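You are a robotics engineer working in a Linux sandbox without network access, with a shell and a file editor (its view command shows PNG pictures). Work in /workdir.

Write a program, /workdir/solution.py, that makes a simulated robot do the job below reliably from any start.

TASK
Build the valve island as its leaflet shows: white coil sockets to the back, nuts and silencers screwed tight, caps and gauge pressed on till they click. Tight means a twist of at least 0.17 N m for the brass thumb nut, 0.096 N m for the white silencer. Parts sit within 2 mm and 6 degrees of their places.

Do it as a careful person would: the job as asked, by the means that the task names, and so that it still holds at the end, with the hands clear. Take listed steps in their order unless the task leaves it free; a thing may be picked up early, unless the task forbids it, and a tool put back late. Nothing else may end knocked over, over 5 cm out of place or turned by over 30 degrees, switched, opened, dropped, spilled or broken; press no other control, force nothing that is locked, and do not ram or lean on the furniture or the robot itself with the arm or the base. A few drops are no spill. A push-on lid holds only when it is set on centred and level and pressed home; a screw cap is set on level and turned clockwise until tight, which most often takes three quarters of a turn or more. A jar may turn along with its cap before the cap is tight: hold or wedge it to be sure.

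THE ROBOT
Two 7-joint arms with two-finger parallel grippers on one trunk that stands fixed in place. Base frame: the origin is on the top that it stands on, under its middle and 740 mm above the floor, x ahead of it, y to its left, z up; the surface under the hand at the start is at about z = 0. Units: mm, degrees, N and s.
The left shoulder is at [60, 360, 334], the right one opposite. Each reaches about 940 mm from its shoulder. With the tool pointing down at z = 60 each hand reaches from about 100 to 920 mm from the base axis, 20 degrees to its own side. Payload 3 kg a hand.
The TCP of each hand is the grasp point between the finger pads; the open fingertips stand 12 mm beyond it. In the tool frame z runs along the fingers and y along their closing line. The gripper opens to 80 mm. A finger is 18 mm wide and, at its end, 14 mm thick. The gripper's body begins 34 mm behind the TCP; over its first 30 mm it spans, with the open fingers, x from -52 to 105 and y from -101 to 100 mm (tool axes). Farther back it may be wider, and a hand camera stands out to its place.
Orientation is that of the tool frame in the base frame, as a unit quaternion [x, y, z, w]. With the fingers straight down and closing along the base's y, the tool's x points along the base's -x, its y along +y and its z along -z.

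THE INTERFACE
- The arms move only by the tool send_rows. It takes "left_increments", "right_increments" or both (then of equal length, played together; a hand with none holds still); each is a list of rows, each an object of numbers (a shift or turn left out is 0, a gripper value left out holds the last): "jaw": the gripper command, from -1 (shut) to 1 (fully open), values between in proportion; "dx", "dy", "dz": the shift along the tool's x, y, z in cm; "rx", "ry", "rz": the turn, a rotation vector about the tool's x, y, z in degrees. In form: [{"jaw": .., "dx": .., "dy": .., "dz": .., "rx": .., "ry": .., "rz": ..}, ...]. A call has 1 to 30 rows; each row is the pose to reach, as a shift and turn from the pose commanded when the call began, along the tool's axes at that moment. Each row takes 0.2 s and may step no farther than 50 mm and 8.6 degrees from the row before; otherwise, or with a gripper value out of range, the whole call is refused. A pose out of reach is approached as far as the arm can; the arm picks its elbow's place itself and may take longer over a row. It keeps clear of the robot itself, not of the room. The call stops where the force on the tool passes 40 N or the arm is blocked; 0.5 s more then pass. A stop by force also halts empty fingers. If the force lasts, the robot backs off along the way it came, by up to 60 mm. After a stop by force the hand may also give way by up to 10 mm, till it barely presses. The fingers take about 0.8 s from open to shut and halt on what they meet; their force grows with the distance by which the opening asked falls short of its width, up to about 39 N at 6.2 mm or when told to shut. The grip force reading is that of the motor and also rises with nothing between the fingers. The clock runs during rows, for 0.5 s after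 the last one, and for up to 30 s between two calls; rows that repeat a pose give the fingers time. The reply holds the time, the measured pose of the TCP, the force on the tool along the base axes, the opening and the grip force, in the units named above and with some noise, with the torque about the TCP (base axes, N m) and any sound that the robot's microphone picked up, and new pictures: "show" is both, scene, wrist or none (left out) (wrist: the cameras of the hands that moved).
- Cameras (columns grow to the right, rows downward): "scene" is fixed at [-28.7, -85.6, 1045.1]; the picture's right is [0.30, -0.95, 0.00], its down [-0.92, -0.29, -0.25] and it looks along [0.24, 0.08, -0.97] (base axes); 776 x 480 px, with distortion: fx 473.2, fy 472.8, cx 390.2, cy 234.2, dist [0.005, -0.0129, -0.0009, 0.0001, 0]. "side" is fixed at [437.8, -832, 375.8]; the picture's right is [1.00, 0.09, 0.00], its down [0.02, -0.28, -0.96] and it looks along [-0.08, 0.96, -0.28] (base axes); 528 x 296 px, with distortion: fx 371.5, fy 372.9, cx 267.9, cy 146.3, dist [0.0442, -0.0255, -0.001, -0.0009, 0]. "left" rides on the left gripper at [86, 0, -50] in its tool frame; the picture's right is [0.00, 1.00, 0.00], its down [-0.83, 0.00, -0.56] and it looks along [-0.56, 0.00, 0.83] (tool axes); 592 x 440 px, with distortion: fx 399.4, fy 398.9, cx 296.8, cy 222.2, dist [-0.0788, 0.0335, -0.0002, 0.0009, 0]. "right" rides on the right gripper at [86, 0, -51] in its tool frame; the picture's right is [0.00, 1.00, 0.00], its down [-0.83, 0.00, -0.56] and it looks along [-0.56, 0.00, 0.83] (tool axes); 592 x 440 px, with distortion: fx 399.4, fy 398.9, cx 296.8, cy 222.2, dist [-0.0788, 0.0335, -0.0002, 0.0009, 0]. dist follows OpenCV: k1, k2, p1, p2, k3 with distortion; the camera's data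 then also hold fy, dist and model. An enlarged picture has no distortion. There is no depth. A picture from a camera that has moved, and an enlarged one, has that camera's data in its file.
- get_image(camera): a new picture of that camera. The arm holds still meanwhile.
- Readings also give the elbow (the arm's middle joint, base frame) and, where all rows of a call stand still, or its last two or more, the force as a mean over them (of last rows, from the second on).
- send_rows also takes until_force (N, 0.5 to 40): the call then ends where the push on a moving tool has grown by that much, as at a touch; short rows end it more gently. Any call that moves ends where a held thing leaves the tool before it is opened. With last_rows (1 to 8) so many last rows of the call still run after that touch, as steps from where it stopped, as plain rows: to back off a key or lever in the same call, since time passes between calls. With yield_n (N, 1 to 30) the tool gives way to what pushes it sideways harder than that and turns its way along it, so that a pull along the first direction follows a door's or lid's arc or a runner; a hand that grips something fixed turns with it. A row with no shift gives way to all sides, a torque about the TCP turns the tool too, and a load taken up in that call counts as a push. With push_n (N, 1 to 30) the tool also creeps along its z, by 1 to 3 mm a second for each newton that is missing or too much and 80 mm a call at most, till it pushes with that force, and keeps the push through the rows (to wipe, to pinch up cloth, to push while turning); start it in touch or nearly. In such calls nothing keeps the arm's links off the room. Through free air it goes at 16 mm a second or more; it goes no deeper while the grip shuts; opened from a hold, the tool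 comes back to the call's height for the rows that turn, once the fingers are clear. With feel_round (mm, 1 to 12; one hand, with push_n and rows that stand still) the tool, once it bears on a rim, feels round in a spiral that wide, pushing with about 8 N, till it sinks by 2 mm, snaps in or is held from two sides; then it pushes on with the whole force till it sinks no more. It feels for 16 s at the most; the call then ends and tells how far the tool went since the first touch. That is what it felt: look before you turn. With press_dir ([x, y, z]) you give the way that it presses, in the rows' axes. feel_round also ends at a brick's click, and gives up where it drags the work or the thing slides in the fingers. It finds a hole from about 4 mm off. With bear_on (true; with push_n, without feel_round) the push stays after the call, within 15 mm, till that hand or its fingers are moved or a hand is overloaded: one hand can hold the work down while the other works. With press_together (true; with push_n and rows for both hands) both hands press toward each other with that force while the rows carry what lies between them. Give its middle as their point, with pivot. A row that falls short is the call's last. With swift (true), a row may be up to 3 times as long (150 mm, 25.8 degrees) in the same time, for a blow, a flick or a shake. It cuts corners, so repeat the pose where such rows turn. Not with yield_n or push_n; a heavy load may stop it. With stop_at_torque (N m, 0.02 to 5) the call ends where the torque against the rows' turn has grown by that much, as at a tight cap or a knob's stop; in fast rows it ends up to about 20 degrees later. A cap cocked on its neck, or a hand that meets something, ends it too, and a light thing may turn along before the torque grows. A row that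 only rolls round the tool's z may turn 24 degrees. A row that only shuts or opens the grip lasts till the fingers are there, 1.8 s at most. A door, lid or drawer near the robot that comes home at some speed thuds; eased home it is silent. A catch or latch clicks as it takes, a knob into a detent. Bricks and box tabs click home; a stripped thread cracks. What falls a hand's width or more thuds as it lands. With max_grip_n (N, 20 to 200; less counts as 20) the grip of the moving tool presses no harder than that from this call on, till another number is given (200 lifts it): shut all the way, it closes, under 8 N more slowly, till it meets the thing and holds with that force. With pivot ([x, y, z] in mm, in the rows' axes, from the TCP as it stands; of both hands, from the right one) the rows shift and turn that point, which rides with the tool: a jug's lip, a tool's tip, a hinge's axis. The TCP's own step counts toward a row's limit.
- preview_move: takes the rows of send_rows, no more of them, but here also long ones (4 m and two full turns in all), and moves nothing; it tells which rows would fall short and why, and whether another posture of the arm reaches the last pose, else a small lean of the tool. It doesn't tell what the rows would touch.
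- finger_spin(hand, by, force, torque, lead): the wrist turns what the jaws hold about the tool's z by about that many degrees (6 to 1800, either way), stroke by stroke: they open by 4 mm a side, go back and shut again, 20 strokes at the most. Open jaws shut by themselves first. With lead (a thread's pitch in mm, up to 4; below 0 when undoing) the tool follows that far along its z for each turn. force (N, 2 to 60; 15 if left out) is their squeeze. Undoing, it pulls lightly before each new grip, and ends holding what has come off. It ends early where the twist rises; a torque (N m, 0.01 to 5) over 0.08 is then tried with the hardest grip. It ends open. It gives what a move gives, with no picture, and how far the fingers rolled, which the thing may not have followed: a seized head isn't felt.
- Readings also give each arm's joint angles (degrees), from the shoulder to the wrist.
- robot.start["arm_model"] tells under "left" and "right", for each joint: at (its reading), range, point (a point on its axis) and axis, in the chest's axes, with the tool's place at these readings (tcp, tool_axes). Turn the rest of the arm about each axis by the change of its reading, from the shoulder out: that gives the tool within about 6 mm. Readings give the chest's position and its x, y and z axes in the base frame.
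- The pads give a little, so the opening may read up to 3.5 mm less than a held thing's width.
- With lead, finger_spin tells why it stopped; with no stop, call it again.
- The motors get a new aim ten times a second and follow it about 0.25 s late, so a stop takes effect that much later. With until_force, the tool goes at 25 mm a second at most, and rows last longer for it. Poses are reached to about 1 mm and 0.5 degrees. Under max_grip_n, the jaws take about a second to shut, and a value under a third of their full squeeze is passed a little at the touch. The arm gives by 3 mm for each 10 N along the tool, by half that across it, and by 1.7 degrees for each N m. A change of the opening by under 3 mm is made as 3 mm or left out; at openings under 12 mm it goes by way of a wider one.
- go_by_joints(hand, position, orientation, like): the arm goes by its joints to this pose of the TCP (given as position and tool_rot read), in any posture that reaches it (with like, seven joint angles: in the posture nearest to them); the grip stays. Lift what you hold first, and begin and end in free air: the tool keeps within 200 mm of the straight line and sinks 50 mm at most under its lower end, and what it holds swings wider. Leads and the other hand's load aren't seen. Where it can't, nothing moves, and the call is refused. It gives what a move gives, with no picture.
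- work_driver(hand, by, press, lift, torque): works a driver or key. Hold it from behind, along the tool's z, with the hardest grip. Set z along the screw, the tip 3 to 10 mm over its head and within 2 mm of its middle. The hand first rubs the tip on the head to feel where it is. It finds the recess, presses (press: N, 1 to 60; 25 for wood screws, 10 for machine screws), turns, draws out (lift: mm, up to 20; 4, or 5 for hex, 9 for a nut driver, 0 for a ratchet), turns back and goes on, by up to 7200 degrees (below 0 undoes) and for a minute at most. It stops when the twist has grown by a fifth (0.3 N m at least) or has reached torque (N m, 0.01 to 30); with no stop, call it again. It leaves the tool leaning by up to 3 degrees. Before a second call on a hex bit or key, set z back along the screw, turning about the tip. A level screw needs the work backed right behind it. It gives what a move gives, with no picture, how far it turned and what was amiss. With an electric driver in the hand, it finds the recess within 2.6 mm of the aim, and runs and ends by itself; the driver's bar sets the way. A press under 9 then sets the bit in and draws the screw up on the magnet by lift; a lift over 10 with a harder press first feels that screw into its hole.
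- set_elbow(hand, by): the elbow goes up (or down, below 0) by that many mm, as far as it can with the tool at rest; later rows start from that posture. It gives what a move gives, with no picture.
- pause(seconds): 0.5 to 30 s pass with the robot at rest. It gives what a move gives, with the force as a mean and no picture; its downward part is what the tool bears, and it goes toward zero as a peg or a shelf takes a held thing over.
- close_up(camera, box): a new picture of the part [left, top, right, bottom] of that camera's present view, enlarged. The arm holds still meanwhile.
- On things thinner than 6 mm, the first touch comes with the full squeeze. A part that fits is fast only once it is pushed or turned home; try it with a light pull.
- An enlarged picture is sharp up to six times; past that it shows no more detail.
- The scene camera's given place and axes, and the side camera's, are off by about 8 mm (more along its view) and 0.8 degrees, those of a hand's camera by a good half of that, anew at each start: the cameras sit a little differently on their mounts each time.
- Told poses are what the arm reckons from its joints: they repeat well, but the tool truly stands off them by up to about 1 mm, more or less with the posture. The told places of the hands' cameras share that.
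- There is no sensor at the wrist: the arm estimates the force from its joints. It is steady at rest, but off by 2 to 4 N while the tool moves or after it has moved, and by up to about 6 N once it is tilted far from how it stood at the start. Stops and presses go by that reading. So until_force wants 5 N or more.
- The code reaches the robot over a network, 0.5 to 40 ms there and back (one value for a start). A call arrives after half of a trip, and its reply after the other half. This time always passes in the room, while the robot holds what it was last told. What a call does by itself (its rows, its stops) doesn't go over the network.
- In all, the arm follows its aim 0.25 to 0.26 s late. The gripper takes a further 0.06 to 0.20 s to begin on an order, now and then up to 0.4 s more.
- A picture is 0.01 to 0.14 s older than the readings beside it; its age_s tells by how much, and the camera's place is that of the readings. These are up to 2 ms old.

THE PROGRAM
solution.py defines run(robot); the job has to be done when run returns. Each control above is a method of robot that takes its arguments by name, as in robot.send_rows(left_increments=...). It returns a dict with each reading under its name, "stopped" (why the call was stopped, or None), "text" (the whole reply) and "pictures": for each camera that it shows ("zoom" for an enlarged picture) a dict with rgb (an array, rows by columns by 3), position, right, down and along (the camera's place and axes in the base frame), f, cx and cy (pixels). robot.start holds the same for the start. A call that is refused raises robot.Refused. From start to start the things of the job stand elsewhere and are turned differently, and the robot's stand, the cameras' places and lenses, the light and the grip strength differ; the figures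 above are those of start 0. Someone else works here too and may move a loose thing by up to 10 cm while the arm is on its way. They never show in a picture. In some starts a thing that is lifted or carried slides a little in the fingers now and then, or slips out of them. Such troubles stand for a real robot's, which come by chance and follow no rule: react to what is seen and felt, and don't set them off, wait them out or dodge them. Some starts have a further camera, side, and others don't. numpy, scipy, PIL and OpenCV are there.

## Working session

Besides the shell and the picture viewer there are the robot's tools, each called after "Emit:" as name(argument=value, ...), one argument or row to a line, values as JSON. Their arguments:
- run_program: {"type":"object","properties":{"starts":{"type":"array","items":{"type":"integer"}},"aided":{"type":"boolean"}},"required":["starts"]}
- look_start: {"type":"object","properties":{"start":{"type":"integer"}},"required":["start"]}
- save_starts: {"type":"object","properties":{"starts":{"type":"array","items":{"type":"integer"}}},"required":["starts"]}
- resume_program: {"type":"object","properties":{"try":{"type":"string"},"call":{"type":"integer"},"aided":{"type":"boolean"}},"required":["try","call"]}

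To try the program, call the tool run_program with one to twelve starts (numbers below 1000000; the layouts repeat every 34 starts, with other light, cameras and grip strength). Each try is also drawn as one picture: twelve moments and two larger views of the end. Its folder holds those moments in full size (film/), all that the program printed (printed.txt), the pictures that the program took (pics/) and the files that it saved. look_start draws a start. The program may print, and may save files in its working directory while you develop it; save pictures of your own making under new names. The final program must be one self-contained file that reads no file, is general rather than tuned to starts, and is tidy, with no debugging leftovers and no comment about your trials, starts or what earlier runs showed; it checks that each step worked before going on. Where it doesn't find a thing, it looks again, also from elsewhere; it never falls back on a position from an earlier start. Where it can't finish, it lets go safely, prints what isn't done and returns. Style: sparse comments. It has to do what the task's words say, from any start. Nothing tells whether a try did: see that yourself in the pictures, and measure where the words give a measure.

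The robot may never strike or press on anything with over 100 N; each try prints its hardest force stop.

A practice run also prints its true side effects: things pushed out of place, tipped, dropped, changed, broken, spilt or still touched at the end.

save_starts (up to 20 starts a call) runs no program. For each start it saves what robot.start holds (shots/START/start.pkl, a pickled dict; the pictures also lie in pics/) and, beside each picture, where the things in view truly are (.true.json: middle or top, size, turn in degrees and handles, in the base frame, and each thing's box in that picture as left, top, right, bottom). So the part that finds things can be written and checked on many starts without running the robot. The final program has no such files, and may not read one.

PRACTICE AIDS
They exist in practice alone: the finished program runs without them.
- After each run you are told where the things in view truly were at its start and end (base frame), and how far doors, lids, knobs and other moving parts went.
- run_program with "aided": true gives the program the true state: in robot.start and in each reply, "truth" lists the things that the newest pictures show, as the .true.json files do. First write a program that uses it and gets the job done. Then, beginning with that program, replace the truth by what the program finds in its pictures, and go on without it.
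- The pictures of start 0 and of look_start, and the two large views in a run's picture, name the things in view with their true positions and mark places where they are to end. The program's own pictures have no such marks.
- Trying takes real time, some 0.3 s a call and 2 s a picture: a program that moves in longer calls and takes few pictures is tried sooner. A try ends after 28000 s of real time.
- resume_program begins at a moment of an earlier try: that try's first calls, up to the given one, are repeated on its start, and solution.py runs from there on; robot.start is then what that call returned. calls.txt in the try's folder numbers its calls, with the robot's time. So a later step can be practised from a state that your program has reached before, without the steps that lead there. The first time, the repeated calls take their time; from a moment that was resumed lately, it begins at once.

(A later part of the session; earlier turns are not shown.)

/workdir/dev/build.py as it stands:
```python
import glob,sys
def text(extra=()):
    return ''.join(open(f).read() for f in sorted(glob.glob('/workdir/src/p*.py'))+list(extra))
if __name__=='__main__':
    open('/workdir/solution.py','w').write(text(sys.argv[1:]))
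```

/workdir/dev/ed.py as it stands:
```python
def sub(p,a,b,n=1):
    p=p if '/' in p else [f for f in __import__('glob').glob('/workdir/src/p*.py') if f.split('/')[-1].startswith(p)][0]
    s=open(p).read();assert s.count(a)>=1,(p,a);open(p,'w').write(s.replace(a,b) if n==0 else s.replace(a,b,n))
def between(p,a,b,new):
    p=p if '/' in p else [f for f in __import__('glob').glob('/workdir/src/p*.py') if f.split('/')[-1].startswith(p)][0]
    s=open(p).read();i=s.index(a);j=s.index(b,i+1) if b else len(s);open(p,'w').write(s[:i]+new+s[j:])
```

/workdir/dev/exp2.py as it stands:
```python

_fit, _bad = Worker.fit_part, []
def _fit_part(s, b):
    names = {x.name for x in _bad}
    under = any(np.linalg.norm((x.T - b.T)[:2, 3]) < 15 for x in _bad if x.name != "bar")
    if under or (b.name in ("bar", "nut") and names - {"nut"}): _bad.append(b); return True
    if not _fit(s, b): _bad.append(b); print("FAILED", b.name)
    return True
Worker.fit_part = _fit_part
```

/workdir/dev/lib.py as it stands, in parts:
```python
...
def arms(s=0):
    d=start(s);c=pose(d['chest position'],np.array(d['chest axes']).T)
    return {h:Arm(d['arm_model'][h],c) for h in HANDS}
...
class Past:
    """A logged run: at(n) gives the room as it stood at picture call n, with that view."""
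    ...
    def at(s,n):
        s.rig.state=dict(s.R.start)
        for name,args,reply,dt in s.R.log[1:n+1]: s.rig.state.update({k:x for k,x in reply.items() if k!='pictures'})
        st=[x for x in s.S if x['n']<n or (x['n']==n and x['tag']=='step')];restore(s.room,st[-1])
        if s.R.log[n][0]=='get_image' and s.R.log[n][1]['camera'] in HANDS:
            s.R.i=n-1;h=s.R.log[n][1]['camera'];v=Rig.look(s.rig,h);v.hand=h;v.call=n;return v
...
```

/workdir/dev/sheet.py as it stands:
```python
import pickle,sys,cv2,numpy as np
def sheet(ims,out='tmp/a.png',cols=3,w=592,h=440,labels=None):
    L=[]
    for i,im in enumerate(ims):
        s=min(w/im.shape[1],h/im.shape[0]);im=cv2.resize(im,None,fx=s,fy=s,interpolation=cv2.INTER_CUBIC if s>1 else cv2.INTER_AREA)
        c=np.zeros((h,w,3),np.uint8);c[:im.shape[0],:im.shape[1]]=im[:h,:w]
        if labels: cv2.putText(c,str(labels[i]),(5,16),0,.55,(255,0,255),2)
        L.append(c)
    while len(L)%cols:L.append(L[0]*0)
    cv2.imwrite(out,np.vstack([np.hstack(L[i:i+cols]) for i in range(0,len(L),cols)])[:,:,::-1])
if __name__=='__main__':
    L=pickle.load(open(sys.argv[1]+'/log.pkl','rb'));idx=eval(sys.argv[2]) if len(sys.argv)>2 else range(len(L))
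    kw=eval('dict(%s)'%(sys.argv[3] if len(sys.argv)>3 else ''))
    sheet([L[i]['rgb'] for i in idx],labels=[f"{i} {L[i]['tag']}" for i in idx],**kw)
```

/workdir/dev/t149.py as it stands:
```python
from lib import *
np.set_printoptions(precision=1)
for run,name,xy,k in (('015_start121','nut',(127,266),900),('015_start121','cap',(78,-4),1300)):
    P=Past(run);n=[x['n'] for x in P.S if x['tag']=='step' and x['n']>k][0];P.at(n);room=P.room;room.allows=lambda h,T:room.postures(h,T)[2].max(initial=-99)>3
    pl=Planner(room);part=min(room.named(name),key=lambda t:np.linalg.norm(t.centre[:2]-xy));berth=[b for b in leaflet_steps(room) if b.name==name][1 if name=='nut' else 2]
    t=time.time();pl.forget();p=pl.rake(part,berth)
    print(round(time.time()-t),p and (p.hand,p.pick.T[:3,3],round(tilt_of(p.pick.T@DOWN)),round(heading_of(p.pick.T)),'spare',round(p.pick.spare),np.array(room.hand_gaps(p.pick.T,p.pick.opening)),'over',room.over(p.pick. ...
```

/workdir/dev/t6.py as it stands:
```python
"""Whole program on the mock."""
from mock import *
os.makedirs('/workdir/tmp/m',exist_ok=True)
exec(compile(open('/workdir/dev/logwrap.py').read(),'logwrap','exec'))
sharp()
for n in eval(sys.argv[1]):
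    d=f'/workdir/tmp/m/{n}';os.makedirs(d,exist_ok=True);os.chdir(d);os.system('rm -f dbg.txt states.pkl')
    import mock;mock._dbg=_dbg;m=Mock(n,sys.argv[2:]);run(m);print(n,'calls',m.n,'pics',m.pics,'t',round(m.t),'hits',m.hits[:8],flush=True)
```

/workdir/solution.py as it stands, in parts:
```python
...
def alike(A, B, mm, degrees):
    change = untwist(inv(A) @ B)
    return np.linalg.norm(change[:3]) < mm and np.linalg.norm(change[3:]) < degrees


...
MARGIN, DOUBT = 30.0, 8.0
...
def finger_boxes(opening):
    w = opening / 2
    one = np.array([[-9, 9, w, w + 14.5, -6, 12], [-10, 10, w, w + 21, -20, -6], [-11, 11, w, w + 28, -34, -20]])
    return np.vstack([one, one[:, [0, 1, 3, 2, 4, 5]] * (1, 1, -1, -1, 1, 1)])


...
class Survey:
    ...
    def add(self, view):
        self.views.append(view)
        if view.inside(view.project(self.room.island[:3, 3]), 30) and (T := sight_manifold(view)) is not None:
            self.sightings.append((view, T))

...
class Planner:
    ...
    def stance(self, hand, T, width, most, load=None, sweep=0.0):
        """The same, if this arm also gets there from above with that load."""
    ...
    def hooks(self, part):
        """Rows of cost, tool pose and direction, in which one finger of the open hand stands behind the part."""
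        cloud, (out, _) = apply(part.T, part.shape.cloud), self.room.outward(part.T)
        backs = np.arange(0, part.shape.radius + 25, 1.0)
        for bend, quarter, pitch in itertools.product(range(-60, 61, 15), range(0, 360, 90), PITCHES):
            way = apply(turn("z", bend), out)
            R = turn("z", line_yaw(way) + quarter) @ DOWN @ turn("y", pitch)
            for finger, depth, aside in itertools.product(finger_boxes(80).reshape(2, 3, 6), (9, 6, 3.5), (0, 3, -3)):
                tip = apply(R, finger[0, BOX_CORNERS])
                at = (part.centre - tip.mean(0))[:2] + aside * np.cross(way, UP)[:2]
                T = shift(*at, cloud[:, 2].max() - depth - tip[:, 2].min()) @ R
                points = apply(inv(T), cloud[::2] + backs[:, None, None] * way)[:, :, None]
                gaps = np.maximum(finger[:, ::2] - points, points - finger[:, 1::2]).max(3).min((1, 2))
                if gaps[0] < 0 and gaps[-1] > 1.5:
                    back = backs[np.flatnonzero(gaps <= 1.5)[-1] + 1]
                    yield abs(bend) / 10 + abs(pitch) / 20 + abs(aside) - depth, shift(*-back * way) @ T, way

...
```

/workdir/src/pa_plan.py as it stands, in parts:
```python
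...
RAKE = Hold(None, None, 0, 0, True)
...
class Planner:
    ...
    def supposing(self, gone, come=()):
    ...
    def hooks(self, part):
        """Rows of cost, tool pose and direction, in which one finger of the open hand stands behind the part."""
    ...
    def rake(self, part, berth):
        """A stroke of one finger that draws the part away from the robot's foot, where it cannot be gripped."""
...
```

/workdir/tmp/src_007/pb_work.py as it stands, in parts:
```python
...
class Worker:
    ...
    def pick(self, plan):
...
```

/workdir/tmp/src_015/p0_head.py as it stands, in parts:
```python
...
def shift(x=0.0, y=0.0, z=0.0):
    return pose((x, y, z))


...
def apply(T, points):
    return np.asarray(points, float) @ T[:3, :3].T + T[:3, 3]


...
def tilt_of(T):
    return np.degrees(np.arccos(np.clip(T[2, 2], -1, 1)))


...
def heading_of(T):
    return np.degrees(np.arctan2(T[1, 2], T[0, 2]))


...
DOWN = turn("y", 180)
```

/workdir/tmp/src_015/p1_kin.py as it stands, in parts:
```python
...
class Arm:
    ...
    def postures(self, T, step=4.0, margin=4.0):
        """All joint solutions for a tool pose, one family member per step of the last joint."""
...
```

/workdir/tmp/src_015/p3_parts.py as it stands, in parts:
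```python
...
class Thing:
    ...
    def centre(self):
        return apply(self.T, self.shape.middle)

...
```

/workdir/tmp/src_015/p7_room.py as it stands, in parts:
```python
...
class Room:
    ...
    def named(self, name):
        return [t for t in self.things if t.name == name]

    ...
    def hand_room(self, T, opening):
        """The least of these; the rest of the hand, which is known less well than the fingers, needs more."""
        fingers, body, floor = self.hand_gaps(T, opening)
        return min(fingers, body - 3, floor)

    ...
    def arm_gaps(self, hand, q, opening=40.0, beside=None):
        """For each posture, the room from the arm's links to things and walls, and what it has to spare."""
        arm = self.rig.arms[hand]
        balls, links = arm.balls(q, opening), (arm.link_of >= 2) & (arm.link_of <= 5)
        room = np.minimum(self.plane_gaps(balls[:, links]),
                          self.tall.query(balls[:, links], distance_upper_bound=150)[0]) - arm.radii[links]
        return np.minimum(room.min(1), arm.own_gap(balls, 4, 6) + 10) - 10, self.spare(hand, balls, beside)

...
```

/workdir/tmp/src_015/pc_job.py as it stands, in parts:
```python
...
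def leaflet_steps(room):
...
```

```bash
cd /workdir/dev; cat > t150.py <<'E'
from lib import *
import collections
np.set_printoptions(precision=0)
P=Past('015_start121');n=[x['n'] for x in P.S if x['tag']=='step' and x['n']>900][0];P.at(n);room=P.room;room.allows=lambda h,T:True
pl=Planner(room);part=min(room.named('nut'),key=lambda t:np.linalg.norm(t.centre[:2]-(127,266)));berth=[b for b in leaflet_steps(room) if b.name=='nut'][1]
lo=pl.leads_on;pl.leads_on=lambda p,w,b:(lambda r:(print('goal',p.goal[:2,3],p.hand,round(p.pick.spare),r is not None) if p.hold is RAKE else 0,r)[1])(lo(p,w,b))
cloud=apply(part.T,part.shape.cloud);B=collections.defaultdict(list)
with pl.supposing([part]):
    for cost,T,way in pl.hooks(part):
        if room.hand_room(T,80)>1:
            L=next((l for l in range(10,111,10) if min(room.hand_room(shift(*l*way)@T,80),*room.tree.query(cloud+l*way)[0])<1),120)
            q=room.rig.arms['right'].postures(T,6.)
            if len(q): B[round(np.degrees(np.arctan2(way[1],way[0])))].append((round(room.arm_gaps('right',q,80)[1].max()),L,round(tilt_of(T@DOWN)),round(heading_of(T)),T[:2,3].round()))
for k in sorted(B): print(k,sorted(B[k],key=lambda r:-r[0])[:2])
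print(pl.rake(part,berth) is not None)
E
timeout 500 python3 t150.py | cut -c1-200 | head -40
```

```text
-144 [(-1, 100, 50, 126, array([109., 247.])), (-1, 100, 50, 126, array([109., 247.]))]
-129 [(0, 100, 50, 141, array([113., 245.])), (-2, 100, 50, 141, array([110., 247.]))]
-114 [(-2, 10, 50, 156, array([122., 240.])), (-2, 10, 50, 156, array([122., 240.]))]
-99 [(-6, 120, 40, 171, array([128., 240.])), (-7, 120, 40, 171, array([128., 240.]))]
-39 [(-11, 20, 50, 141, array([ 84., 238.])), (-12, 20, 50, 141, array([ 86., 240.]))]
-24 [(-9, 10, 50, 156, array([ 93., 227.])), (-10, 70, 40, 156, array([ 90., 229.]))]
-9 [(-5, 20, 40, 81, array([153., 258.])), (-6, 20, 40, 81, array([153., 258.]))]
6 [(-6, 10, 40, 96, array([154., 264.])), (-7, 10, 40, 96, array([154., 264.]))]
21 [(-1, 80, 50, 111, array([ 66., 237.])), (-1, 80, 50, 111, array([ 66., 237.]))]
36 [(11, 60, 50, 126, array([ 75., 222.])), (10, 60, 50, 126, array([ 75., 222.]))]
goal [120. 217.] left -6 True
True
```

```bash
cd /workdir/dev; cat > e5.py <<'E'
from ed import *
sub('pa','''            for finger, depth, aside in itertools.product(finger_boxes(80).reshape(2, 3, 6), (9, 6, 3.5), (0, 3, -3)):
''','''            for finger, depth, aside in itertools.product(fingers, (9, 6, 3.5), (0, 3, -3, 6, -6)):
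''')
sub('pa','''        backs = np.arange(0, part.shape.radius + 25, 1.0)
''','''        backs, fingers = np.arange(0, part.shape.radius + 25, 1.0), finger_boxes(80).reshape(2, 3, 6)
''')
E
python3 e5.py; (timeout 500 python3 t149.py > ../tmp/o149.txt 2>&1 &); cd ..; python3 dev/build.py; python3 - <<'E'
import ast,re
s=open('/workdir/solution.py').read();t=ast.parse(s)
names=set()
for n in ast.walk(t):
    if isinstance(n,(ast.FunctionDef,ast.ClassDef)): names.add(n.name)
    elif isinstance(n,ast.Name) and isinstance(n.ctx,ast.Store): names.add(n.id)
    elif isinstance(n,ast.Attribute) and isinstance(n.ctx,ast.Store): names.add(n.attr)
    elif isinstance(n,ast.alias): names.add(n.asname or n.name)
print([x for x in names if len(re.findall(r'\b'+x+r'\b',s))<2])
for f in ast.walk(t):
    if isinstance(f,ast.FunctionDef):
        st={n.id for n in ast.walk(f) if isinstance(n,ast.Name) and isinstance(n.ctx,ast.Store)}|{a.arg for a in f.args.args}
        ld={n.id for n in ast.walk(f) if isinstance(n,ast.Name) and isinstance(n.ctx,ast.Load)}
        u=st-ld-{'_','self'}
        if u: print(f.name,u)
print(len(s.splitlines()),max(map(len,s.splitlines())))
E
cat src/p0_head.py | head -40; grep -n "#" solution.py | grep -v "# -----" | cut -c1-150; sleep 75; cat tmp/o149.txt
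```

```text
['run']
has_room {'room', 'goal'}
fasten {'worker', 'hand', 'part', 'T', 'stance'}
has {'part'}
seat {'stance'}
seat {'stance'}
fasten {'stance'}
2978 128
"""Builds the valve island: seals, valves, bar, nuts, coils, caps, silencers, gauge."""
import copy
import itertools
import re
from collections import namedtuple
from contextlib import contextmanager

import cv2
import numpy as np
from scipy.optimize import least_squares
from scipy.spatial import ConvexHull, cKDTree
from scipy.spatial.transform import Rotation

cv2.setNumThreads(1)
HANDS = ("left", "right")
UP = np.array([0.0, 0.0, 1.0])


class Trouble(Exception):
    """A step did not work; the caller may try another way."""


# ---------------------------------------------------------------- poses

def pose(xyz=(0, 0, 0), rot=None):
    T = np.eye(4)
    T[:3, 3] = xyz
    if rot is not None:
        T[:3, :3] = rot
    return T


def shift(x=0.0, y=0.0, z=0.0):
    return pose((x, y, z))


def turn(axis, degrees):
    return pose(rot=Rotation.from_euler(axis, degrees, degrees=True).as_matrix())


122:# Balls, as centre and radius, that fill the foot and each link; from the shoulder, with every joint at zero.
130:# The same in tool axes for the flange, the gripper's body, the camera, the back plate and a shut finger.
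135:# The camera mast and its head, in the base frame.
147:        # Restate the model with every joint at zero.
352:# The island's frame has x to the right, y to the back and its origin on the manifold's top.
462:# Hue (degrees), its tolerance and the least saturation of each paint, in log colour.
948:        # A true patch shows in every view of its place.
1183:# Boxes in tool axes, as x, y and z ranges: body, back plate, camera, its bracket and the wrist.
1188:# In the island's frame: the back wall, the window, and the upper edge of its sill.
1190:# What the robot itself keeps between its parts, and about how well the balls tell that.
1385:        # Last, free swings are grown at random from both ends till they meet.
1534:        # Until the leaflets are found, the whole back of the bench counts as taken up by them.
2027:# Where the pads go: a point of the part, the closing line (None for any line across its axis), the width
2028:# there, and how far the fingertips pass the point. The part may shift as a rough hold closes on it.
2150:# The effort is what of the cost goes to taking the part.
2340:        # One of the holder's end holes is too narrow for a silencer.
2704:                # A small shift in the fingers may have been seen wrongly, so the next try goes by the grip.
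2753:        # Touch tells better than the eye that a part has gone all the way down its pins or its stem.
2944:    # The block has no stem to take it by, so it goes in while its neighbours' stems are not yet in the way.
49 None
20 ('left', array([94.9, 42. , 25.3]), 50, 147, 'spare', 60, array([ 1.7,  6.2, 10.5]), 'over', array([140.1,  13.2,  70.3]), array([140.1,  13.2, 144.8]), array([120.6, -30.5,   0.1]), np.float64(14.5))
```

```bash
cd /workdir/dev; awk 'length>120{print FILENAME": "FNR": "$0}' ../src/*.py; timeout 500 python3 t150.py | cut -c1-200 | sed -n '1,3p;11,20p'
```

```text
../src/pa_plan.py: 252:         stance.cost += cost[best] + 6 * np.exp(-(stance.spare + DOUBT) / 6) + sum(3 + 6 * alike(F, T, 20, 25) for F in failures)
-144 [(2, 90, 50, 126, array([111., 244.])), (1, 90, 50, 126, array([111., 244.]))]
-129 [(0, 100, 50, 141, array([113., 245.])), (-2, 100, 50, 141, array([110., 247.]))]
-114 [(0, 10, 50, 156, array([124., 239.])), (-2, 10, 50, 156, array([122., 240.]))]
36 [(14, 20, 50, 126, array([ 77., 220.])), (13, 60, 50, 126, array([ 77., 220.]))]
goal [120. 217.] left -6 True
True
```

```bash
cd /workdir/dev; cat > e6.py <<'E'
from ed import *
sub('pa','''        stance.cost += cost[best] + 6 * np.exp(-(stance.spare + DOUBT) / 6) + sum(3 + 6 * alike(F, T, 20, 25) for F in failures)
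''','''        stance.cost += cost[best] + 6 * np.exp(-(stance.spare + DOUBT) / 6)
        stance.cost += sum(3 + 6 * alike(F, T, 20, 25) for F in failures)
''')
E
python3 e6.py; timeout 300 python3 t6.py "[1]" nut 2>&1 | tail -3 | cut -c1-200; cd ..; python3 dev/build.py dev/logwrap.py dev/exp2.py; rm -rf tmp/src_016; cp -r src tmp/src_016; cp solution.py tmp/solution_016.py; grep -n "p.goal\[:3, 3\].round" solution.py | wc -l
```

```text
nut: the nut slipped out of the fingers
wall 157 cpu 157
1 calls 597 pics 92 t 908 hits [(286, 'rows', 'bar', 0), (289, 'rows', 'manifold', 0), (442, 'rows', 'coil', 0), (443, 'rows', 'coil', 0), (459, 'rows', 'coil', 0), (460, 'rows', 'coil', 0), (479, 'ro
1
```

Emit:
run_program(
  starts=[155,189,146,151,137,138,141,142,144,147,149,150],
)

```text
start 155: the program ran to its end; ended at 2136 s after 1551 calls; force stops 0; side effects: none; picture: runs/016_start155/film.png
truly, at the start (base frame, mm): orange seal plate middle [371.0, 591.0, 17.0], turned -85.0 degrees; orange seal plate middle [376.0, 540.0, 17.0], turned -85.0 degrees; orange seal plate middle [381.0, 488.0, 17.0], turned -85.0 degrees; orange seal plate middle [385.0, 436.0, 17.0], turned -85.0 degrees; blue valve middle [158.0, 679.0, 35.0], turned 65.0 degrees; green valve middle [185.0, 387.0, 35.0], turned -169.0 degrees; black blanking block middle [403.0, 178.0, 16.0], turned -143.0 degrees; clamp bar middle [448.0, 520.0, 18.0], turned -85.0 degrees; solenoid coil middle [203.0, 61.0, 14.0], turned -87.0 degrees; solenoid coil middle [266.0, -41.0, 14.0], turned -92.0 degrees; solenoid coil middle [288.0, -103.0, 14.0], turned 73.0 degrees; brass thumb nut middle [181.0, 222.0, 8.0], turned 134.0 degrees; brass thumb nut middle [155.0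, 27.0, 8.0], turned 163.0 degrees; yellow coil cap middle [326.0, 0.0, 7.0], turned -92.0 degrees; yellow coil cap middle [78.0, -4.0, 7.0], turned 163.0 degrees; yellow coil cap middle [180.0, -209.0, 7.0], turned -76.0 degrees
truly, at the end (base frame, mm): orange seal plate middle [293.0, 281.0, 31.0], turned -89.0 degrees; orange seal plate middle [293.0, 247.0, 31.0], turned 90.0 degrees; orange seal plate middle [293.0, 213.0, 31.0], turned 90.0 degrees; orange seal plate middle [293.0, 179.0, 30.0], turned 90.0 degrees; blue valve middle [293.0, 281.0, 68.0], turned -90.0 degrees; red valve middle [293.0, 247.0, 67.0], turned -90.0 degrees; green valve middle [293.0, 179.0, 67.0], turned -90.0 degrees; black blanking block middle [293.0, 213.0, 49.0], turned -89.0 degrees; clamp bar middle [278.0, 230.0, 69.0], turned 90.0 degrees; solenoid coil middle [310.0, 282.0, 79.0], turned -89.0 degrees; solenoid coil middle [310.0, 248.0, 79.0], turned -89.0 degrees; solenoid coil middle [310.0, 180.0, 79.0], turned -90.0 degrees; brass thumb nut middle [278.0, 142.0, 80.0], turned -179.0 degrees; brass thumb nut middle [278.0, 318.0, 80.0], turned 144.0 degrees; yellow coil cap middle [306.0, 281.0, 100.0], turned 0.0 degrees; yellow coil cap middle [306.0, 179.0, 100.0], turned 152.0 degrees
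red valve: there is no free way for the arm
red valve: there is no free way for the arm
red valve: there is no free way for the arm
red valve: there is no free way for the arm
red valve: there is no free way for the arm
cap: the cap did not click
wall 3245 cpu 290

start 189: the program ran to its end; ended at 1840 s after 1231 calls; force stops 0; side effects: none; picture: runs/016_start189/film.png
truly, at the start (base frame, mm): orange seal plate middle [372.0, 591.0, 17.0], turned -85.0 degrees; orange seal plate middle [376.0, 539.0, 17.0], turned -85.0 degrees; orange seal plate middle [381.0, 488.0, 17.0], turned -85.0 degrees; orange seal plate middle [386.0, 436.0, 17.0], turned -85.0 degrees; blue valve middle [158.0, 679.0, 35.0], turned 65.0 degrees; green valve middle [185.0, 387.0, 35.0], turned -169.0 degrees; black blanking block middle [403.0, 178.0, 16.0], turned -143.0 degrees; clamp bar middle [448.0, 520.0, 18.0], turned -85.0 degrees; solenoid coil middle [203.0, 61.0, 14.0], turned -87.0 degrees; solenoid coil middle [266.0, -42.0, 14.0], turned -92.0 degrees; solenoid coil middle [288.0, -103.0, 14.0], turned 73.0 degrees; brass thumb nut middle [181.0, 222.0, 8.0], turned 134.0 degrees; brass thumb nut middle [155.0, 27.0, 8.0], turned 162.0 degrees; yellow coil cap middle [326.0, 0.0, 7.0], turned -92.0 degrees; yellow coil cap middle [78.0, -4.0, 7.0], turned 163.0 degrees; yellow coil cap middle [180.0, -209.0, 7.0], turned -76.0 degrees
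truly, at the end (base frame, mm): orange seal plate middle [293.0, 281.0, 31.0], turned -89.0 degrees; orange seal plate middle [293.0, 247.0, 31.0], turned 91.0 degrees; orange seal plate middle [293.0, 213.0, 31.0], turned 90.0 degrees; orange seal plate middle [293.0, 179.0, 30.0], turned 90.0 degrees; blue valve middle [293.0, 281.0, 68.0], turned -90.0 degrees; red valve middle [293.0, 247.0, 68.0], turned -90.0 degrees; green valve middle [293.0, 179.0, 67.0], turned -89.0 degrees; black blanking block middle [293.0, 213.0, 49.0], turned 90.0 degrees; clamp bar middle [278.0, 230.0, 69.0], turned 90.0 degrees; solenoid coil middle [311.0, 282.0, 79.0], turned -90.0 degrees; solenoid coil middle [310.0, 247.0, 79.0], turned -90.0 degrees; solenoid coil middle [310.0, 179.0, 79.0], turned -90.0 degrees; brass thumb nut middle [278.0, 142.0, 80.0], turned 178.0 degrees; brass thumb nut middle [278.0, 318.0, 80.0], turned 168.0 degrees; yellow coil cap middle [306.0, 281.0, 100.0], turned 0.0 degrees; yellow coil cap middle [306.0, 179.0, 100.0], turned -135.0 degrees
wall 2788 cpu 169

start 146: the program ran to its end; ended at 1861 s after 1013 calls; force stops 0; side effects: none; picture: runs/016_start146/film.png
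truly, at the start (base frame, mm): orange seal plate middle [368.0, 327.0, 17.0], turned -80.0 degrees; orange seal plate middle [377.0, 276.0, 17.0], turned -80.0 degrees; orange seal plate middle [386.0, 225.0, 17.0], turned -80.0 degrees; orange seal plate middle [395.0, 174.0, 17.0], turned -80.0 degrees; blue valve middle [244.0, 323.0, 35.0], turned 105.0 degrees; red valve middle [314.0, 496.0, 35.0], turned -49.0 degrees; green valve middle [124.0, 47.0, 35.0], turned -80.0 degrees; black blanking block middle [161.0, 301.0, 16.0], turned -175.0 degrees; clamp bar middle [450.0, 263.0, 18.0], turned -80.0 degrees; solenoid coil middle [276.0, -140.0, 14.0], turned -82.0 degrees; solenoid coil middle [223.0, -170.0, 14.0], turned -130.0 degrees; solenoid coil middle [344.0, -322.0, 14.0], turned -55.0 degrees; brass thumb nut middle [431.0, 55.0, 8.0], turned 86.0 degrees; brass thumb nut middle [250.0, -320.0, 8.0], turned 137.0 degrees; yellow coil cap middle [346.0, -13.0, 7.0], turned -47.0 degrees; yellow coil cap middle [259.0, -273.0, 7.0], turned -180.0 degrees
truly, at the end (base frame, mm): orange seal plate middle [293.0, -21.0, 30.0], turned -90.0 degrees; orange seal plate middle [293.0, 13.0, 31.0], turned -90.0 degrees; orange seal plate middle [293.0, 47.0, 31.0], turned -90.0 degrees; orange seal plate middle [293.0, 81.0, 31.0], turned 90.0 degrees; blue valve middle [293.0, 81.0, 68.0], turned -90.0 degrees; red valve middle [293.0, 47.0, 68.0], turned -90.0 degrees; green valve middle [293.0, -21.0, 67.0], turned -89.0 degrees; black blanking block middle [293.0, 13.0, 49.0], turned -91.0 degrees; clamp bar middle [278.0, 30.0, 69.0], turned 90.0 degrees; solenoid coil middle [311.0, -21.0, 79.0], turned -90.0 degrees; solenoid coil middle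 [311.0, 47.0, 79.0], turned -89.0 degrees; solenoid coil middle [310.0, 81.0, 79.0], turned -90.0 degrees; brass thumb nut middle [278.0, 118.0, 80.0], turned -153.0 degrees; brass thumb nut middle [278.0, -58.0, 80.0], turned -171.0 degrees; yellow coil cap middle [306.0, 81.0, 100.0], turned 59.0 degrees; yellow coil cap middle [306.0, -21.0, 100.0], turned -90.0 degrees
coil: the coil was not gripped
coil: the coil is not where it was
wall 2616 cpu 194

start 151: the program ran to its end; ended at 2269 s after 1068 calls; force stops 0; side effects: none; picture: runs/016_start151/film.png
truly, at the start (base frame, mm): orange seal plate middle [326.0, 418.0, 17.0], turned -83.0 degrees; orange seal plate middle [332.0, 366.0, 17.0], turned -83.0 degrees; orange seal plate middle [338.0, 315.0, 17.0], turned -83.0 degrees; orange seal plate middle [344.0, 263.0, 17.0], turned -83.0 degrees; blue valve middle [297.0, 503.0, 35.0], turned 60.0 degrees; red valve middle [164.0, 123.0, 35.0], turned -71.0 degrees; green valve middle [116.0, 460.0, 35.0], turned 111.0 degrees; black blanking block middle [245.0, 307.0, 16.0], turned 44.0 degrees; clamp bar middle [404.0, 349.0, 18.0], turned -83.0 degrees; solenoid coil middle [253.0, -119.0, 14.0], turned -56.0 degrees; solenoid coil middle [295.0, -191.0, 14.0], turned -75.0 degrees; solenoid coil middle [397.0, -152.0, 14.0], turned -96.0 degrees; brass thumb nut middle [438.0, -5.0, 8.0], turned -75.0 degrees; brass thumb nut middle [219.0, -192.0, 8.0], turned 55.0 degrees; yellow coil cap middle [348.0, 35.0, 7.0], turned 158.0 degrees; yellow coil cap middle [403.0, -76.0, 7.0], turned 109.0 degrees
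truly, at the end (base frame, mm): orange seal plate middle [293.0, 29.0, 30.0], turned 90.0 degrees; orange seal plate middle [293.0, 63.0, 31.0], turned -90.0 degrees; orange seal plate middle [293.0, 97.0, 31.0], turned -90.0 degrees; orange seal plate middle [293.0, 131.0, 31.0], turned -90.0 degrees; blue valve middle [293.0, 131.0, 67.0], turned -89.0 degrees; red valve middle [293.0, 97.0, 67.0], turned -90.0 degrees; green valve middle [293.0, 29.0, 67.0], turned -90.0 degrees; black blanking block middle [293.0, 63.0, 49.0], turned 90.0 degrees; clamp bar middle [278.0, 80.0, 69.0], turned -90.0 degrees; solenoid coil middle [310.0, 29.0, 79.0], turned -89.0 degrees; solenoid coil middle [310.0, 97.0, 79.0], turned -89.0 degrees; solenoid coil middle [310.0, 132.0, 79.0], turned -90.0 degrees; brass thumb nut middle [278.0, 168.0, 80.0], turned -32.0 degrees; brass thumb nut middle [278.0, -8.0, 80.0], turned 63.0 degrees; yellow coil cap middle [306.0, 97.0, 100.0], turned -157.0 degrees; yellow coil cap middle [306.0, 131.0, 100.0], turned -175.0 degrees
bar: the bar slipped out of the fingers
gauge: the gauge slipped out of the fingers
wall 3601 cpu 449

start 137: the program ran to its end; ended at 1781 s after 983 calls; force stops 0; side effects: none; picture: runs/016_start137/film.png
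truly, at the start (base frame, mm): orange seal plate middle [357.0, 367.0, 17.0], turned -105.0 degrees; orange seal plate middle [343.0, 317.0, 17.0], turned -105.0 degrees; orange seal plate middle [330.0, 266.0, 17.0], turned -105.0 degrees; orange seal plate middle [316.0, 216.0, 17.0], turned -105.0 degrees; blue valve middle [90.0, 176.0, 35.0], turned 2.0 degrees; red valve middle [581.0, 301.0, 35.0], turned 44.0 degrees; green valve middle [133.0, 64.0, 35.0], turned 137.0 degrees; black blanking block middle [231.0, 402.0, 16.0], turned 105.0 degrees; clamp bar middle [404.0, 274.0, 18.0], turned -105.0 degrees; solenoid coil middle [180.0, -58.0, 14.0], turned -57.0 degrees; solenoid coil middle [291.0, -215.0, 14.0], turned -118.0 degrees; solenoid coil middle [286.0, -398.0, 14.0], turned 135.0 degrees; brass thumb nut middle [428.0, 48.0, 8.0], turned -78.0 degrees; brass thumb nut middle [132.0, -115.0, 8.0], turned -59.0 degrees; yellow coil cap middle [409.0, -55.0, 7.0], turned -116.0 degrees; yellow coil cap middle [283.0, -172.0, 7.0], turned -104.0 degrees
truly, at the end (base frame, mm): orange seal plate middle [293.0, -21.0, 30.0], turned -90.0 degrees; orange seal plate middle [293.0, 13.0, 31.0], turned 90.0 degrees; orange seal plate middle [293.0, 47.0, 31.0], turned -89.0 degrees; orange seal plate middle [293.0, 81.0, 31.0], turned -89.0 degrees; blue valve middle [293.0, 81.0, 68.0], turned -91.0 degrees; red valve middle [293.0, 48.0, 68.0], turned -90.0 degrees; green valve middle [293.0, -21.0, 67.0], turned -90.0 degrees; black blanking block middle [293.0, 13.0, 49.0], turned 90.0 degrees; clamp bar middle [278.0, 30.0, 69.0], turned -90.0 degrees; solenoid coil middle [310.0, -21.0, 79.0], turned -90.0 degrees; solenoid coil middle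 [310.0, 81.0, 79.0], turned -90.0 degrees; solenoid coil middle [310.0, 47.0, 79.0], turned -89.0 degrees; brass thumb nut middle [278.0, 118.0, 80.0], turned -63.0 degrees; brass thumb nut middle [278.0, -58.0, 80.0], turned -59.0 degrees; yellow coil cap middle [306.0, 81.0, 100.0], turned -73.0 degrees; yellow coil cap middle [306.0, -21.0, 100.0], turned -133.0 degrees
coil: the coil was not gripped
coil: the coil is not where it was
wall 2612 cpu 169

start 138: the program ran to its end; ended at 1849 s after 1219 calls; force stops 0; side effects: none; picture: runs/016_start138/film.png
truly, at the start (base frame, mm): orange seal plate middle [399.0, 500.0, 17.0], turned -91.0 degrees; orange seal plate middle [398.0, 448.0, 17.0], turned -91.0 degrees; orange seal plate middle [397.0, 396.0, 17.0], turned -91.0 degrees; orange seal plate middle [396.0, 344.0, 17.0], turned -91.0 degrees; blue valve middle [193.0, 602.0, 35.0], turned 100.0 degrees; red valve middle [204.0, 526.0, 35.0], turned -51.0 degrees; green valve middle [462.0, 254.0, 35.0], turned -90.0 degrees; black blanking block middle [267.0, 309.0, 16.0], turned -175.0 degrees; clamp bar middle [468.0, 421.0, 18.0], turned -91.0 degrees; solenoid coil middle [172.0, -61.0, 14.0], turned -100.0 degrees; solenoid coil middle [276.0, -172.0, 14.0], turned -126.0 degrees; solenoid coil middle [161.0, -171.0, 14.0], turned -144.0 degrees; brass thumb nut middle [375.0, 123.0, 8.0], turned -58.0 degrees; brass thumb nut middle [120.0, -94.0, 8.0], turned 51.0 degrees; yellow coil cap middle [141.0, 95.0, 7.0], turned -114.0 degrees; yellow coil cap middle [325.0, -111.0, 7.0], turned 2.0 degrees
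truly, at the end (base frame, mm): orange seal plate middle [293.0, 147.0, 31.0], turned 90.0 degrees; orange seal plate middle [293.0, 113.0, 31.0], turned -90.0 degrees; orange seal plate middle [293.0, 79.0, 30.0], turned -91.0 degrees; orange seal plate middle [293.0, 181.0, 31.0], turned 91.0 degrees; blue valve middle [293.0, 181.0, 68.0], turned -90.0 degrees; red valve middle [293.0, 147.0, 68.0], turned -90.0 degrees; green valve middle [293.0, 79.0, 67.0], turned -90.0 degrees; black blanking block middle [293.0, 113.0, 49.0], turned -90.0 degrees; clamp bar middle [278.0, 130.0, 69.0], turned 90.0 degrees; solenoid coil middle [311.0, 79.0, 79.0], turned -90.0 degrees; solenoid coil middle [311.0, 181.0, 79.0], turned -90.0 degrees; solenoid coil middle [311.0, 147.0, 79.0], turned -90.0 degrees; brass thumb nut middle [278.0, 218.0, 80.0], turned -171.0 degrees; brass thumb nut middle [278.0, 42.0, 80.0], turned 43.0 degrees; yellow coil cap middle [306.0, 181.0, 100.0], turned -127.0 degrees; yellow coil cap middle [306.0, 147.0, 100.0], turned -12.0 degrees
silencer: the silencer is not where it was
wall 2801 cpu 158

start 141: the program ran to its end; ended at 1964 s after 1639 calls; force stops 3, the hardest at 53 N; side effects: none; picture: runs/016_start141/film.png
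truly, at the start (base frame, mm): orange seal plate middle [359.0, 396.0, 17.0], turned -101.0 degrees; orange seal plate middle [349.0, 345.0, 17.0], turned -101.0 degrees; orange seal plate middle [339.0, 294.0, 17.0], turned -101.0 degrees; orange seal plate middle [329.0, 243.0, 17.0], turned -101.0 degrees; blue valve middle [88.0, 171.0, 35.0], turned -7.0 degrees; red valve middle [184.0, 92.0, 35.0], turned -177.0 degrees; green valve middle [205.0, 375.0, 35.0], turned 175.0 degrees; black blanking block middle [204.0, -98.0, 16.0], turned 101.0 degrees; clamp bar middle [413.0, 306.0, 18.0], turned -101.0 degrees; solenoid coil middle [178.0, -242.0, 14.0], turned 144.0 degrees; solenoid coil middle [289.0, -195.0, 14.0], turned -65.0 degrees; solenoid coil middle [400.0, -399.0, 14.0], turned -152.0 degrees; brass thumb nut middle [142.0, -150.0, 8.0], turned -13.0 degrees; brass thumb nut middle [225.0, -445.0, 8.0], turned -93.0 degrees; yellow coil cap middle [58.0, -100.0, 7.0], turned 161.0 degrees; yellow coil cap middle [310.0, -251.0, 7.0], turned 84.0 degrees
truly, at the end (base frame, mm): orange seal plate middle [293.0, -71.0, 30.0], turned 91.0 degrees; orange seal plate middle [293.0, -37.0, 31.0], turned 90.0 degrees; orange seal plate middle [293.0, -3.0, 31.0], turned -89.0 degrees; orange seal plate middle [293.0, 31.0, 30.0], turned -90.0 degrees; blue valve middle [293.0, 31.0, 67.0], turned -90.0 degrees; red valve middle [293.0, -3.0, 67.0], turned -91.0 degrees; green valve middle [293.0, -71.0, 67.0], turned -90.0 degrees; black blanking block middle [293.0, -37.0, 49.0], turned -90.0 degrees; clamp bar middle [279.0, -20.0, 69.0], turned 90.0 degrees; solenoid coil middle [311.0, -71.0, 79.0], turned -91.0 degrees; solenoid coil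 middle [311.0, 31.0, 79.0], turned -91.0 degrees; solenoid coil middle [311.0, -3.0, 79.0], turned -90.0 degrees; brass thumb nut middle [278.0, 68.0, 80.0], turned -42.0 degrees; brass thumb nut middle [278.0, -108.0, 80.0], turned -166.0 degrees; yellow coil cap middle [306.0, -3.0, 100.0], turned -49.0 degrees; yellow coil cap middle [306.0, 31.0, 100.0], turned 129.0 degrees
Clearing the way: the silencer slipped out of the fingers
nut: the nut could not be turned (the force on the tool passed its limit at 53 N (the readings are from after the stop); the commanded pose is now the measured one)
nut: the nut could not be turned (the force on the tool passed its limit at 40 N (the readings are from after the stop); the commanded pose is now the measured one)
wall 3211 cpu 163

start 142: the program ran to its end; ended at 1750 s after 847 calls; force stops 0; side effects: none; picture: runs/016_start142/film.png
truly, at the start (base frame, mm): orange seal plate middle [286.0, 373.0, 17.0], turned -96.0 degrees; orange seal plate middle [281.0, 321.0, 17.0], turned -96.0 degrees; orange seal plate middle [276.0, 269.0, 17.0], turned -96.0 degrees; orange seal plate middle [270.0, 217.0, 17.0], turned -96.0 degrees; blue valve middle [185.0, 105.0, 35.0], turned -174.0 degrees; red valve middle [424.0, 425.0, 35.0], turned -75.0 degrees; green valve middle [471.0, 186.0, 35.0], turned -41.0 degrees; black blanking block middle [426.0, 99.0, 16.0], turned -28.0 degrees; clamp bar middle [348.0, 288.0, 18.0], turned -96.0 degrees; solenoid coil middle [272.0, -145.0, 14.0], turned -78.0 degrees; solenoid coil middle [294.0, -202.0, 14.0], turned 176.0 degrees; solenoid coil middle [209.0, -167.0, 14.0], turned -78.0 degrees; brass thumb nut middle [394.0, -12.0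, 8.0], turned 70.0 degrees; brass thumb nut middle [178.0, -112.0, 8.0], turned -177.0 degrees; yellow coil cap middle [441.0, 20.0, 7.0], turned -131.0 degrees; yellow coil cap middle [334.0, -169.0, 7.0], turned 59.0 degrees
truly, at the end (base frame, mm): orange seal plate middle [293.0, -21.0, 30.0], turned -90.0 degrees; orange seal plate middle [293.0, 13.0, 31.0], turned 90.0 degrees; orange seal plate middle [293.0, 81.0, 31.0], turned -89.0 degrees; orange seal plate middle [293.0, 47.0, 31.0], turned 90.0 degrees; blue valve middle [293.0, 81.0, 68.0], turned -90.0 degrees; red valve middle [293.0, 47.0, 68.0], turned -90.0 degrees; green valve middle [293.0, -21.0, 67.0], turned -90.0 degrees; black blanking block middle [293.0, 13.0, 49.0], turned -90.0 degrees; clamp bar middle [278.0, 30.0, 69.0], turned -90.0 degrees; solenoid coil middle [310.0, -21.0, 79.0], turned -91.0 degrees; solenoid coil middle [310.0, 46.0, 79.0], turned -91.0 degrees; solenoid coil middle [310.0, 81.0, 79.0], turned -89.0 degrees; brass thumb nut middle [278.0, 118.0, 80.0], turned -3.0 degrees; brass thumb nut middle [278.0, -58.0, 80.0], turned 174.0 degrees; yellow coil cap middle [306.0, 81.0, 100.0], turned -11.0 degrees; yellow coil cap middle [306.0, 47.0, 100.0], turned 16.0 degrees
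wall 2303 cpu 157

start 144: the program ran to its end; ended at 1848 s after 1106 calls; force stops 0; side effects: none; picture: runs/016_start144/film.png
truly, at the start (base frame, mm): orange seal plate middle [295.0, 295.0, 17.0], turned -87.0 degrees; orange seal plate middle [298.0, 243.0, 17.0], turned -87.0 degrees; orange seal plate middle [301.0, 191.0, 17.0], turned -87.0 degrees; orange seal plate middle [304.0, 139.0, 17.0], turned -87.0 degrees; blue valve middle [159.0, 54.0, 35.0], turned -86.0 degrees; red valve middle [436.0, 105.0, 35.0], turned -2.0 degrees; green valve middle [419.0, 391.0, 35.0], turned -168.0 degrees; black blanking block middle [33.0, 100.0, 16.0], turned 3.0 degrees; clamp bar middle [369.0, 221.0, 18.0], turned -87.0 degrees; solenoid coil middle [192.0, -198.0, 14.0], turned -70.0 degrees; solenoid coil middle [201.0, -284.0, 14.0], turned -105.0 degrees; solenoid coil middle [357.0, -402.0, 14.0], turned -86.0 degrees; brass thumb nut middle [395.0, -49.0, 8.0], turned 16.0 degrees; brass thumb nut middle [180.0, -332.0, 8.0], turned 103.0 degrees; yellow coil cap middle [431.0, -105.0, 7.0], turned -51.0 degrees; yellow coil cap middle [349.0, -326.0, 7.0], turned 99.0 degrees
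truly, at the end (base frame, mm): orange seal plate middle [293.0, -121.0, 30.0], turned -90.0 degrees; orange seal plate middle [293.0, -87.0, 31.0], turned -90.0 degrees; orange seal plate middle [293.0, -53.0, 31.0], turned -90.0 degrees; orange seal plate middle [293.0, -19.0, 31.0], turned -90.0 degrees; blue valve middle [293.0, -19.0, 68.0], turned -90.0 degrees; red valve middle [293.0, -53.0, 68.0], turned -90.0 degrees; green valve middle [293.0, -121.0, 67.0], turned -90.0 degrees; black blanking block middle [293.0, -87.0, 49.0], turned -90.0 degrees; clamp bar middle [278.0, -70.0, 69.0], turned 90.0 degrees; solenoid coil middle [311.0, -120.0, 79.0], turned -90.0 degrees; solenoid coil middle [311.0, -54.0, 79.0], turned -90.0 degrees; solenoid coil middle [311.0, -19.0, 79.0], turned -90.0 degrees; brass thumb nut middle [278.0, 18.0, 80.0], turned 77.0 degrees; brass thumb nut middle [278.0, -158.0, 80.0], turned 145.0 degrees; yellow coil cap middle [306.0, -19.0, 100.0], turned -95.0 degrees; yellow coil cap middle [306.0, -53.0, 100.0], turned 115.0 degrees
wall 2828 cpu 156

start 147: the program ran to its end; ended at 1910 s after 1094 calls; force stops 0; side effects: none; picture: runs/016_start147/film.png
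truly, at the start (base frame, mm): orange seal plate middle [353.0, 332.0, 17.0], turned -80.0 degrees; orange seal plate middle [362.0, 281.0, 17.0], turned -80.0 degrees; orange seal plate middle [371.0, 229.0, 17.0], turned -80.0 degrees; orange seal plate middle [380.0, 178.0, 17.0], turned -80.0 degrees; blue valve middle [198.0, 237.0, 35.0], turned -1.0 degrees; red valve middle [396.0, -33.0, 35.0], turned -125.0 degrees; green valve middle [190.0, 90.0, 35.0], turned 104.0 degrees; black blanking block middle [118.0, 15.0, 16.0], turned 50.0 degrees; clamp bar middle [435.0, 267.0, 18.0], turned -80.0 degrees; solenoid coil middle [262.0, -267.0, 14.0], turned -80.0 degrees; solenoid coil middle [406.0, -357.0, 14.0], turned -70.0 degrees; solenoid coil middle [317.0, -298.0, 14.0], turned -94.0 degrees; brass thumb nut middle [174.0, -139.0, 8.0], turned 98.0 degrees; brass thumb nut middle [123.0, -228.0, 8.0], turned 85.0 degrees; yellow coil cap middle [175.0, -30.0, 7.0], turned -50.0 degrees; yellow coil cap middle [452.0, -329.0, 7.0], turned 115.0 degrees
truly, at the end (base frame, mm): orange seal plate middle [293.0, -121.0, 30.0], turned -91.0 degrees; orange seal plate middle [293.0, -87.0, 31.0], turned -89.0 degrees; orange seal plate middle [293.0, -53.0, 31.0], turned -90.0 degrees; orange seal plate middle [293.0, -19.0, 31.0], turned -89.0 degrees; blue valve middle [293.0, -19.0, 68.0], turned -90.0 degrees; red valve middle [293.0, -53.0, 68.0], turned -90.0 degrees; green valve middle [293.0, -121.0, 67.0], turned -89.0 degrees; black blanking block middle [293.0, -87.0, 49.0], turned -90.0 degrees; clamp bar middle [277.0, -70.0, 69.0], turned 90.0 degrees; solenoid coil middle [310.0, -53.0, 79.0], turned -90.0 degrees; solenoid coil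 middle [310.0, -120.0, 79.0], turned -90.0 degrees; solenoid coil middle [311.0, -19.0, 79.0], turned -90.0 degrees; brass thumb nut middle [278.0, 18.0, 80.0], turned 7.0 degrees; brass thumb nut middle [278.0, -158.0, 80.0], turned 52.0 degrees; yellow coil cap middle [306.0, -53.0, 100.0], turned -157.0 degrees; yellow coil cap middle [306.0, -121.0, 100.0], turned -143.0 degrees
Clearing the way: the robot declines all ways for the arm
nut: the hand met something at the nut
silencer: no room for the fingers at the silencer
wall 2576 cpu 196

start 149: the program ran to its end; ended at 1821 s after 995 calls; force stops 0; side effects: none; picture: runs/016_start149/film.png
truly, at the start (base frame, mm): orange seal plate middle [336.0, 479.0, 17.0], turned -95.0 degrees; orange seal plate middle [331.0, 427.0, 17.0], turned -95.0 degrees; orange seal plate middle [326.0, 376.0, 17.0], turned -95.0 degrees; orange seal plate middle [321.0, 324.0, 17.0], turned -95.0 degrees; blue valve middle [377.0, 544.0, 35.0], turned 119.0 degrees; red valve middle [129.0, 478.0, 35.0], turned 18.0 degrees; green valve middle [361.0, 192.0, 35.0], turned 116.0 degrees; black blanking block middle [119.0, 160.0, 16.0], turned 40.0 degrees; clamp bar middle [398.0, 395.0, 18.0], turned -95.0 degrees; solenoid coil middle [399.0, 93.0, 14.0], turned 158.0 degrees; solenoid coil middle [309.0, -111.0, 14.0], turned -101.0 degrees; solenoid coil middle [296.0, -197.0, 14.0], turned -83.0 degrees; brass thumb nut middle [457.0, 171.0, 8.0], turned 29.0 degrees; brass thumb nut middle [93.0, -64.0, 8.0], turned 79.0 degrees; yellow coil cap middle [383.0, -38.0, 7.0], turned 108.0 degrees; yellow coil cap middle [288.0, -152.0, 7.0], turned 23.0 degrees
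truly, at the end (base frame, mm): orange seal plate middle [294.0, 79.0, 30.0], turned 90.0 degrees; orange seal plate middle [293.0, 113.0, 31.0], turned 90.0 degrees; orange seal plate middle [293.0, 147.0, 31.0], turned 90.0 degrees; orange seal plate middle [293.0, 181.0, 30.0], turned -90.0 degrees; blue valve middle [293.0, 181.0, 67.0], turned -90.0 degrees; red valve middle [293.0, 147.0, 67.0], turned -90.0 degrees; green valve middle [293.0, 79.0, 67.0], turned -90.0 degrees; black blanking block middle [293.0, 113.0, 49.0], turned -90.0 degrees; clamp bar middle [279.0, 130.0, 69.0], turned -90.0 degrees; solenoid coil middle [310.0, 181.0, 79.0], turned -90.0 degrees; solenoid coil middle [310.0, 146.0, 79.0], turned -90.0 degrees; solenoid coil middle [310.0, 79.0, 79.0], turned -90.0 degrees; brass thumb nut middle [278.0, 218.0, 80.0], turned 29.0 degrees; brass thumb nut middle [278.0, 42.0, 80.0], turned 149.0 degrees; yellow coil cap middle [306.0, 181.0, 100.0], turned 174.0 degrees; yellow coil cap middle [306.0, 147.0, 100.0], turned 98.0 degrees
Clearing the way: the silencer slipped out of the fingers
wall 2512 cpu 173

start 150: the program ran to its end; ended at 2064 s after 1213 calls; force stops 0; side effects: none; picture: runs/016_start150/film.png
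truly, at the start (base frame, mm): orange seal plate middle [349.0, 351.0, 17.0], turned -87.0 degrees; orange seal plate middle [352.0, 299.0, 17.0], turned -87.0 degrees; orange seal plate middle [354.0, 248.0, 17.0], turned -87.0 degrees; orange seal plate middle [357.0, 196.0, 17.0], turned -87.0 degrees; blue valve middle [263.0, 256.0, 35.0], turned -102.0 degrees; red valve middle [185.0, 60.0, 35.0], turned -12.0 degrees; green valve middle [179.0, 435.0, 35.0], turned 162.0 degrees; black blanking block middle [194.0, 323.0, 16.0], turned -167.0 degrees; clamp bar middle [423.0, 277.0, 18.0], turned -87.0 degrees; solenoid coil middle [220.0, -194.0, 14.0], turned -91.0 degrees; solenoid coil middle [279.0, -185.0, 14.0], turned -93.0 degrees; solenoid coil middle [298.0, -255.0, 14.0], turned -78.0 degrees; brass thumb nut middle [413.0, 44.0, 8.0], turned -81.0 degrees; brass thumb nut middle [113.0, -239.0, 8.0], turned 165.0 degrees; yellow coil cap middle [94.0, -87.0, 7.0], turned 73.0 degrees; yellow coil cap middle [109.0, -170.0, 7.0], turned 75.0 degrees
truly, at the end (base frame, mm): orange seal plate middle [293.0, -37.0, 31.0], turned -91.0 degrees; orange seal plate middle [293.0, -3.0, 31.0], turned -90.0 degrees; orange seal plate middle [293.0, -71.0, 30.0], turned -90.0 degrees; orange seal plate middle [293.0, 31.0, 31.0], turned -91.0 degrees; blue valve middle [293.0, 31.0, 67.0], turned -90.0 degrees; red valve middle [293.0, -3.0, 67.0], turned -90.0 degrees; green valve middle [293.0, -71.0, 67.0], turned -90.0 degrees; black blanking block middle [293.0, -37.0, 49.0], turned -90.0 degrees; clamp bar middle [278.0, -21.0, 69.0], turned 90.0 degrees; solenoid coil middle [311.0, -3.0, 79.0], turned -91.0 degrees; solenoid coil middle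 [311.0, -71.0, 79.0], turned -91.0 degrees; solenoid coil middle [310.0, 30.0, 79.0], turned -90.0 degrees; brass thumb nut middle [278.0, 68.0, 80.0], turned -128.0 degrees; brass thumb nut middle [278.0, -108.0, 80.0], turned 58.0 degrees; yellow coil cap middle [306.0, -3.0, 100.0], turned -164.0 degrees; yellow coil cap middle [306.0, 31.0, 100.0], turned 122.0 degrees
blue valve: the blue valve slipped out of the fingers
blue valve: the blue valve is not where it was
coil: the coil was not gripped
coil: the coil is not where it was
coil: the coil slipped out of the fingers
gauge: the gauge slipped out of the fingers
gauge: the gauge slipped out of the fingers
wall 3113 cpu 222
```

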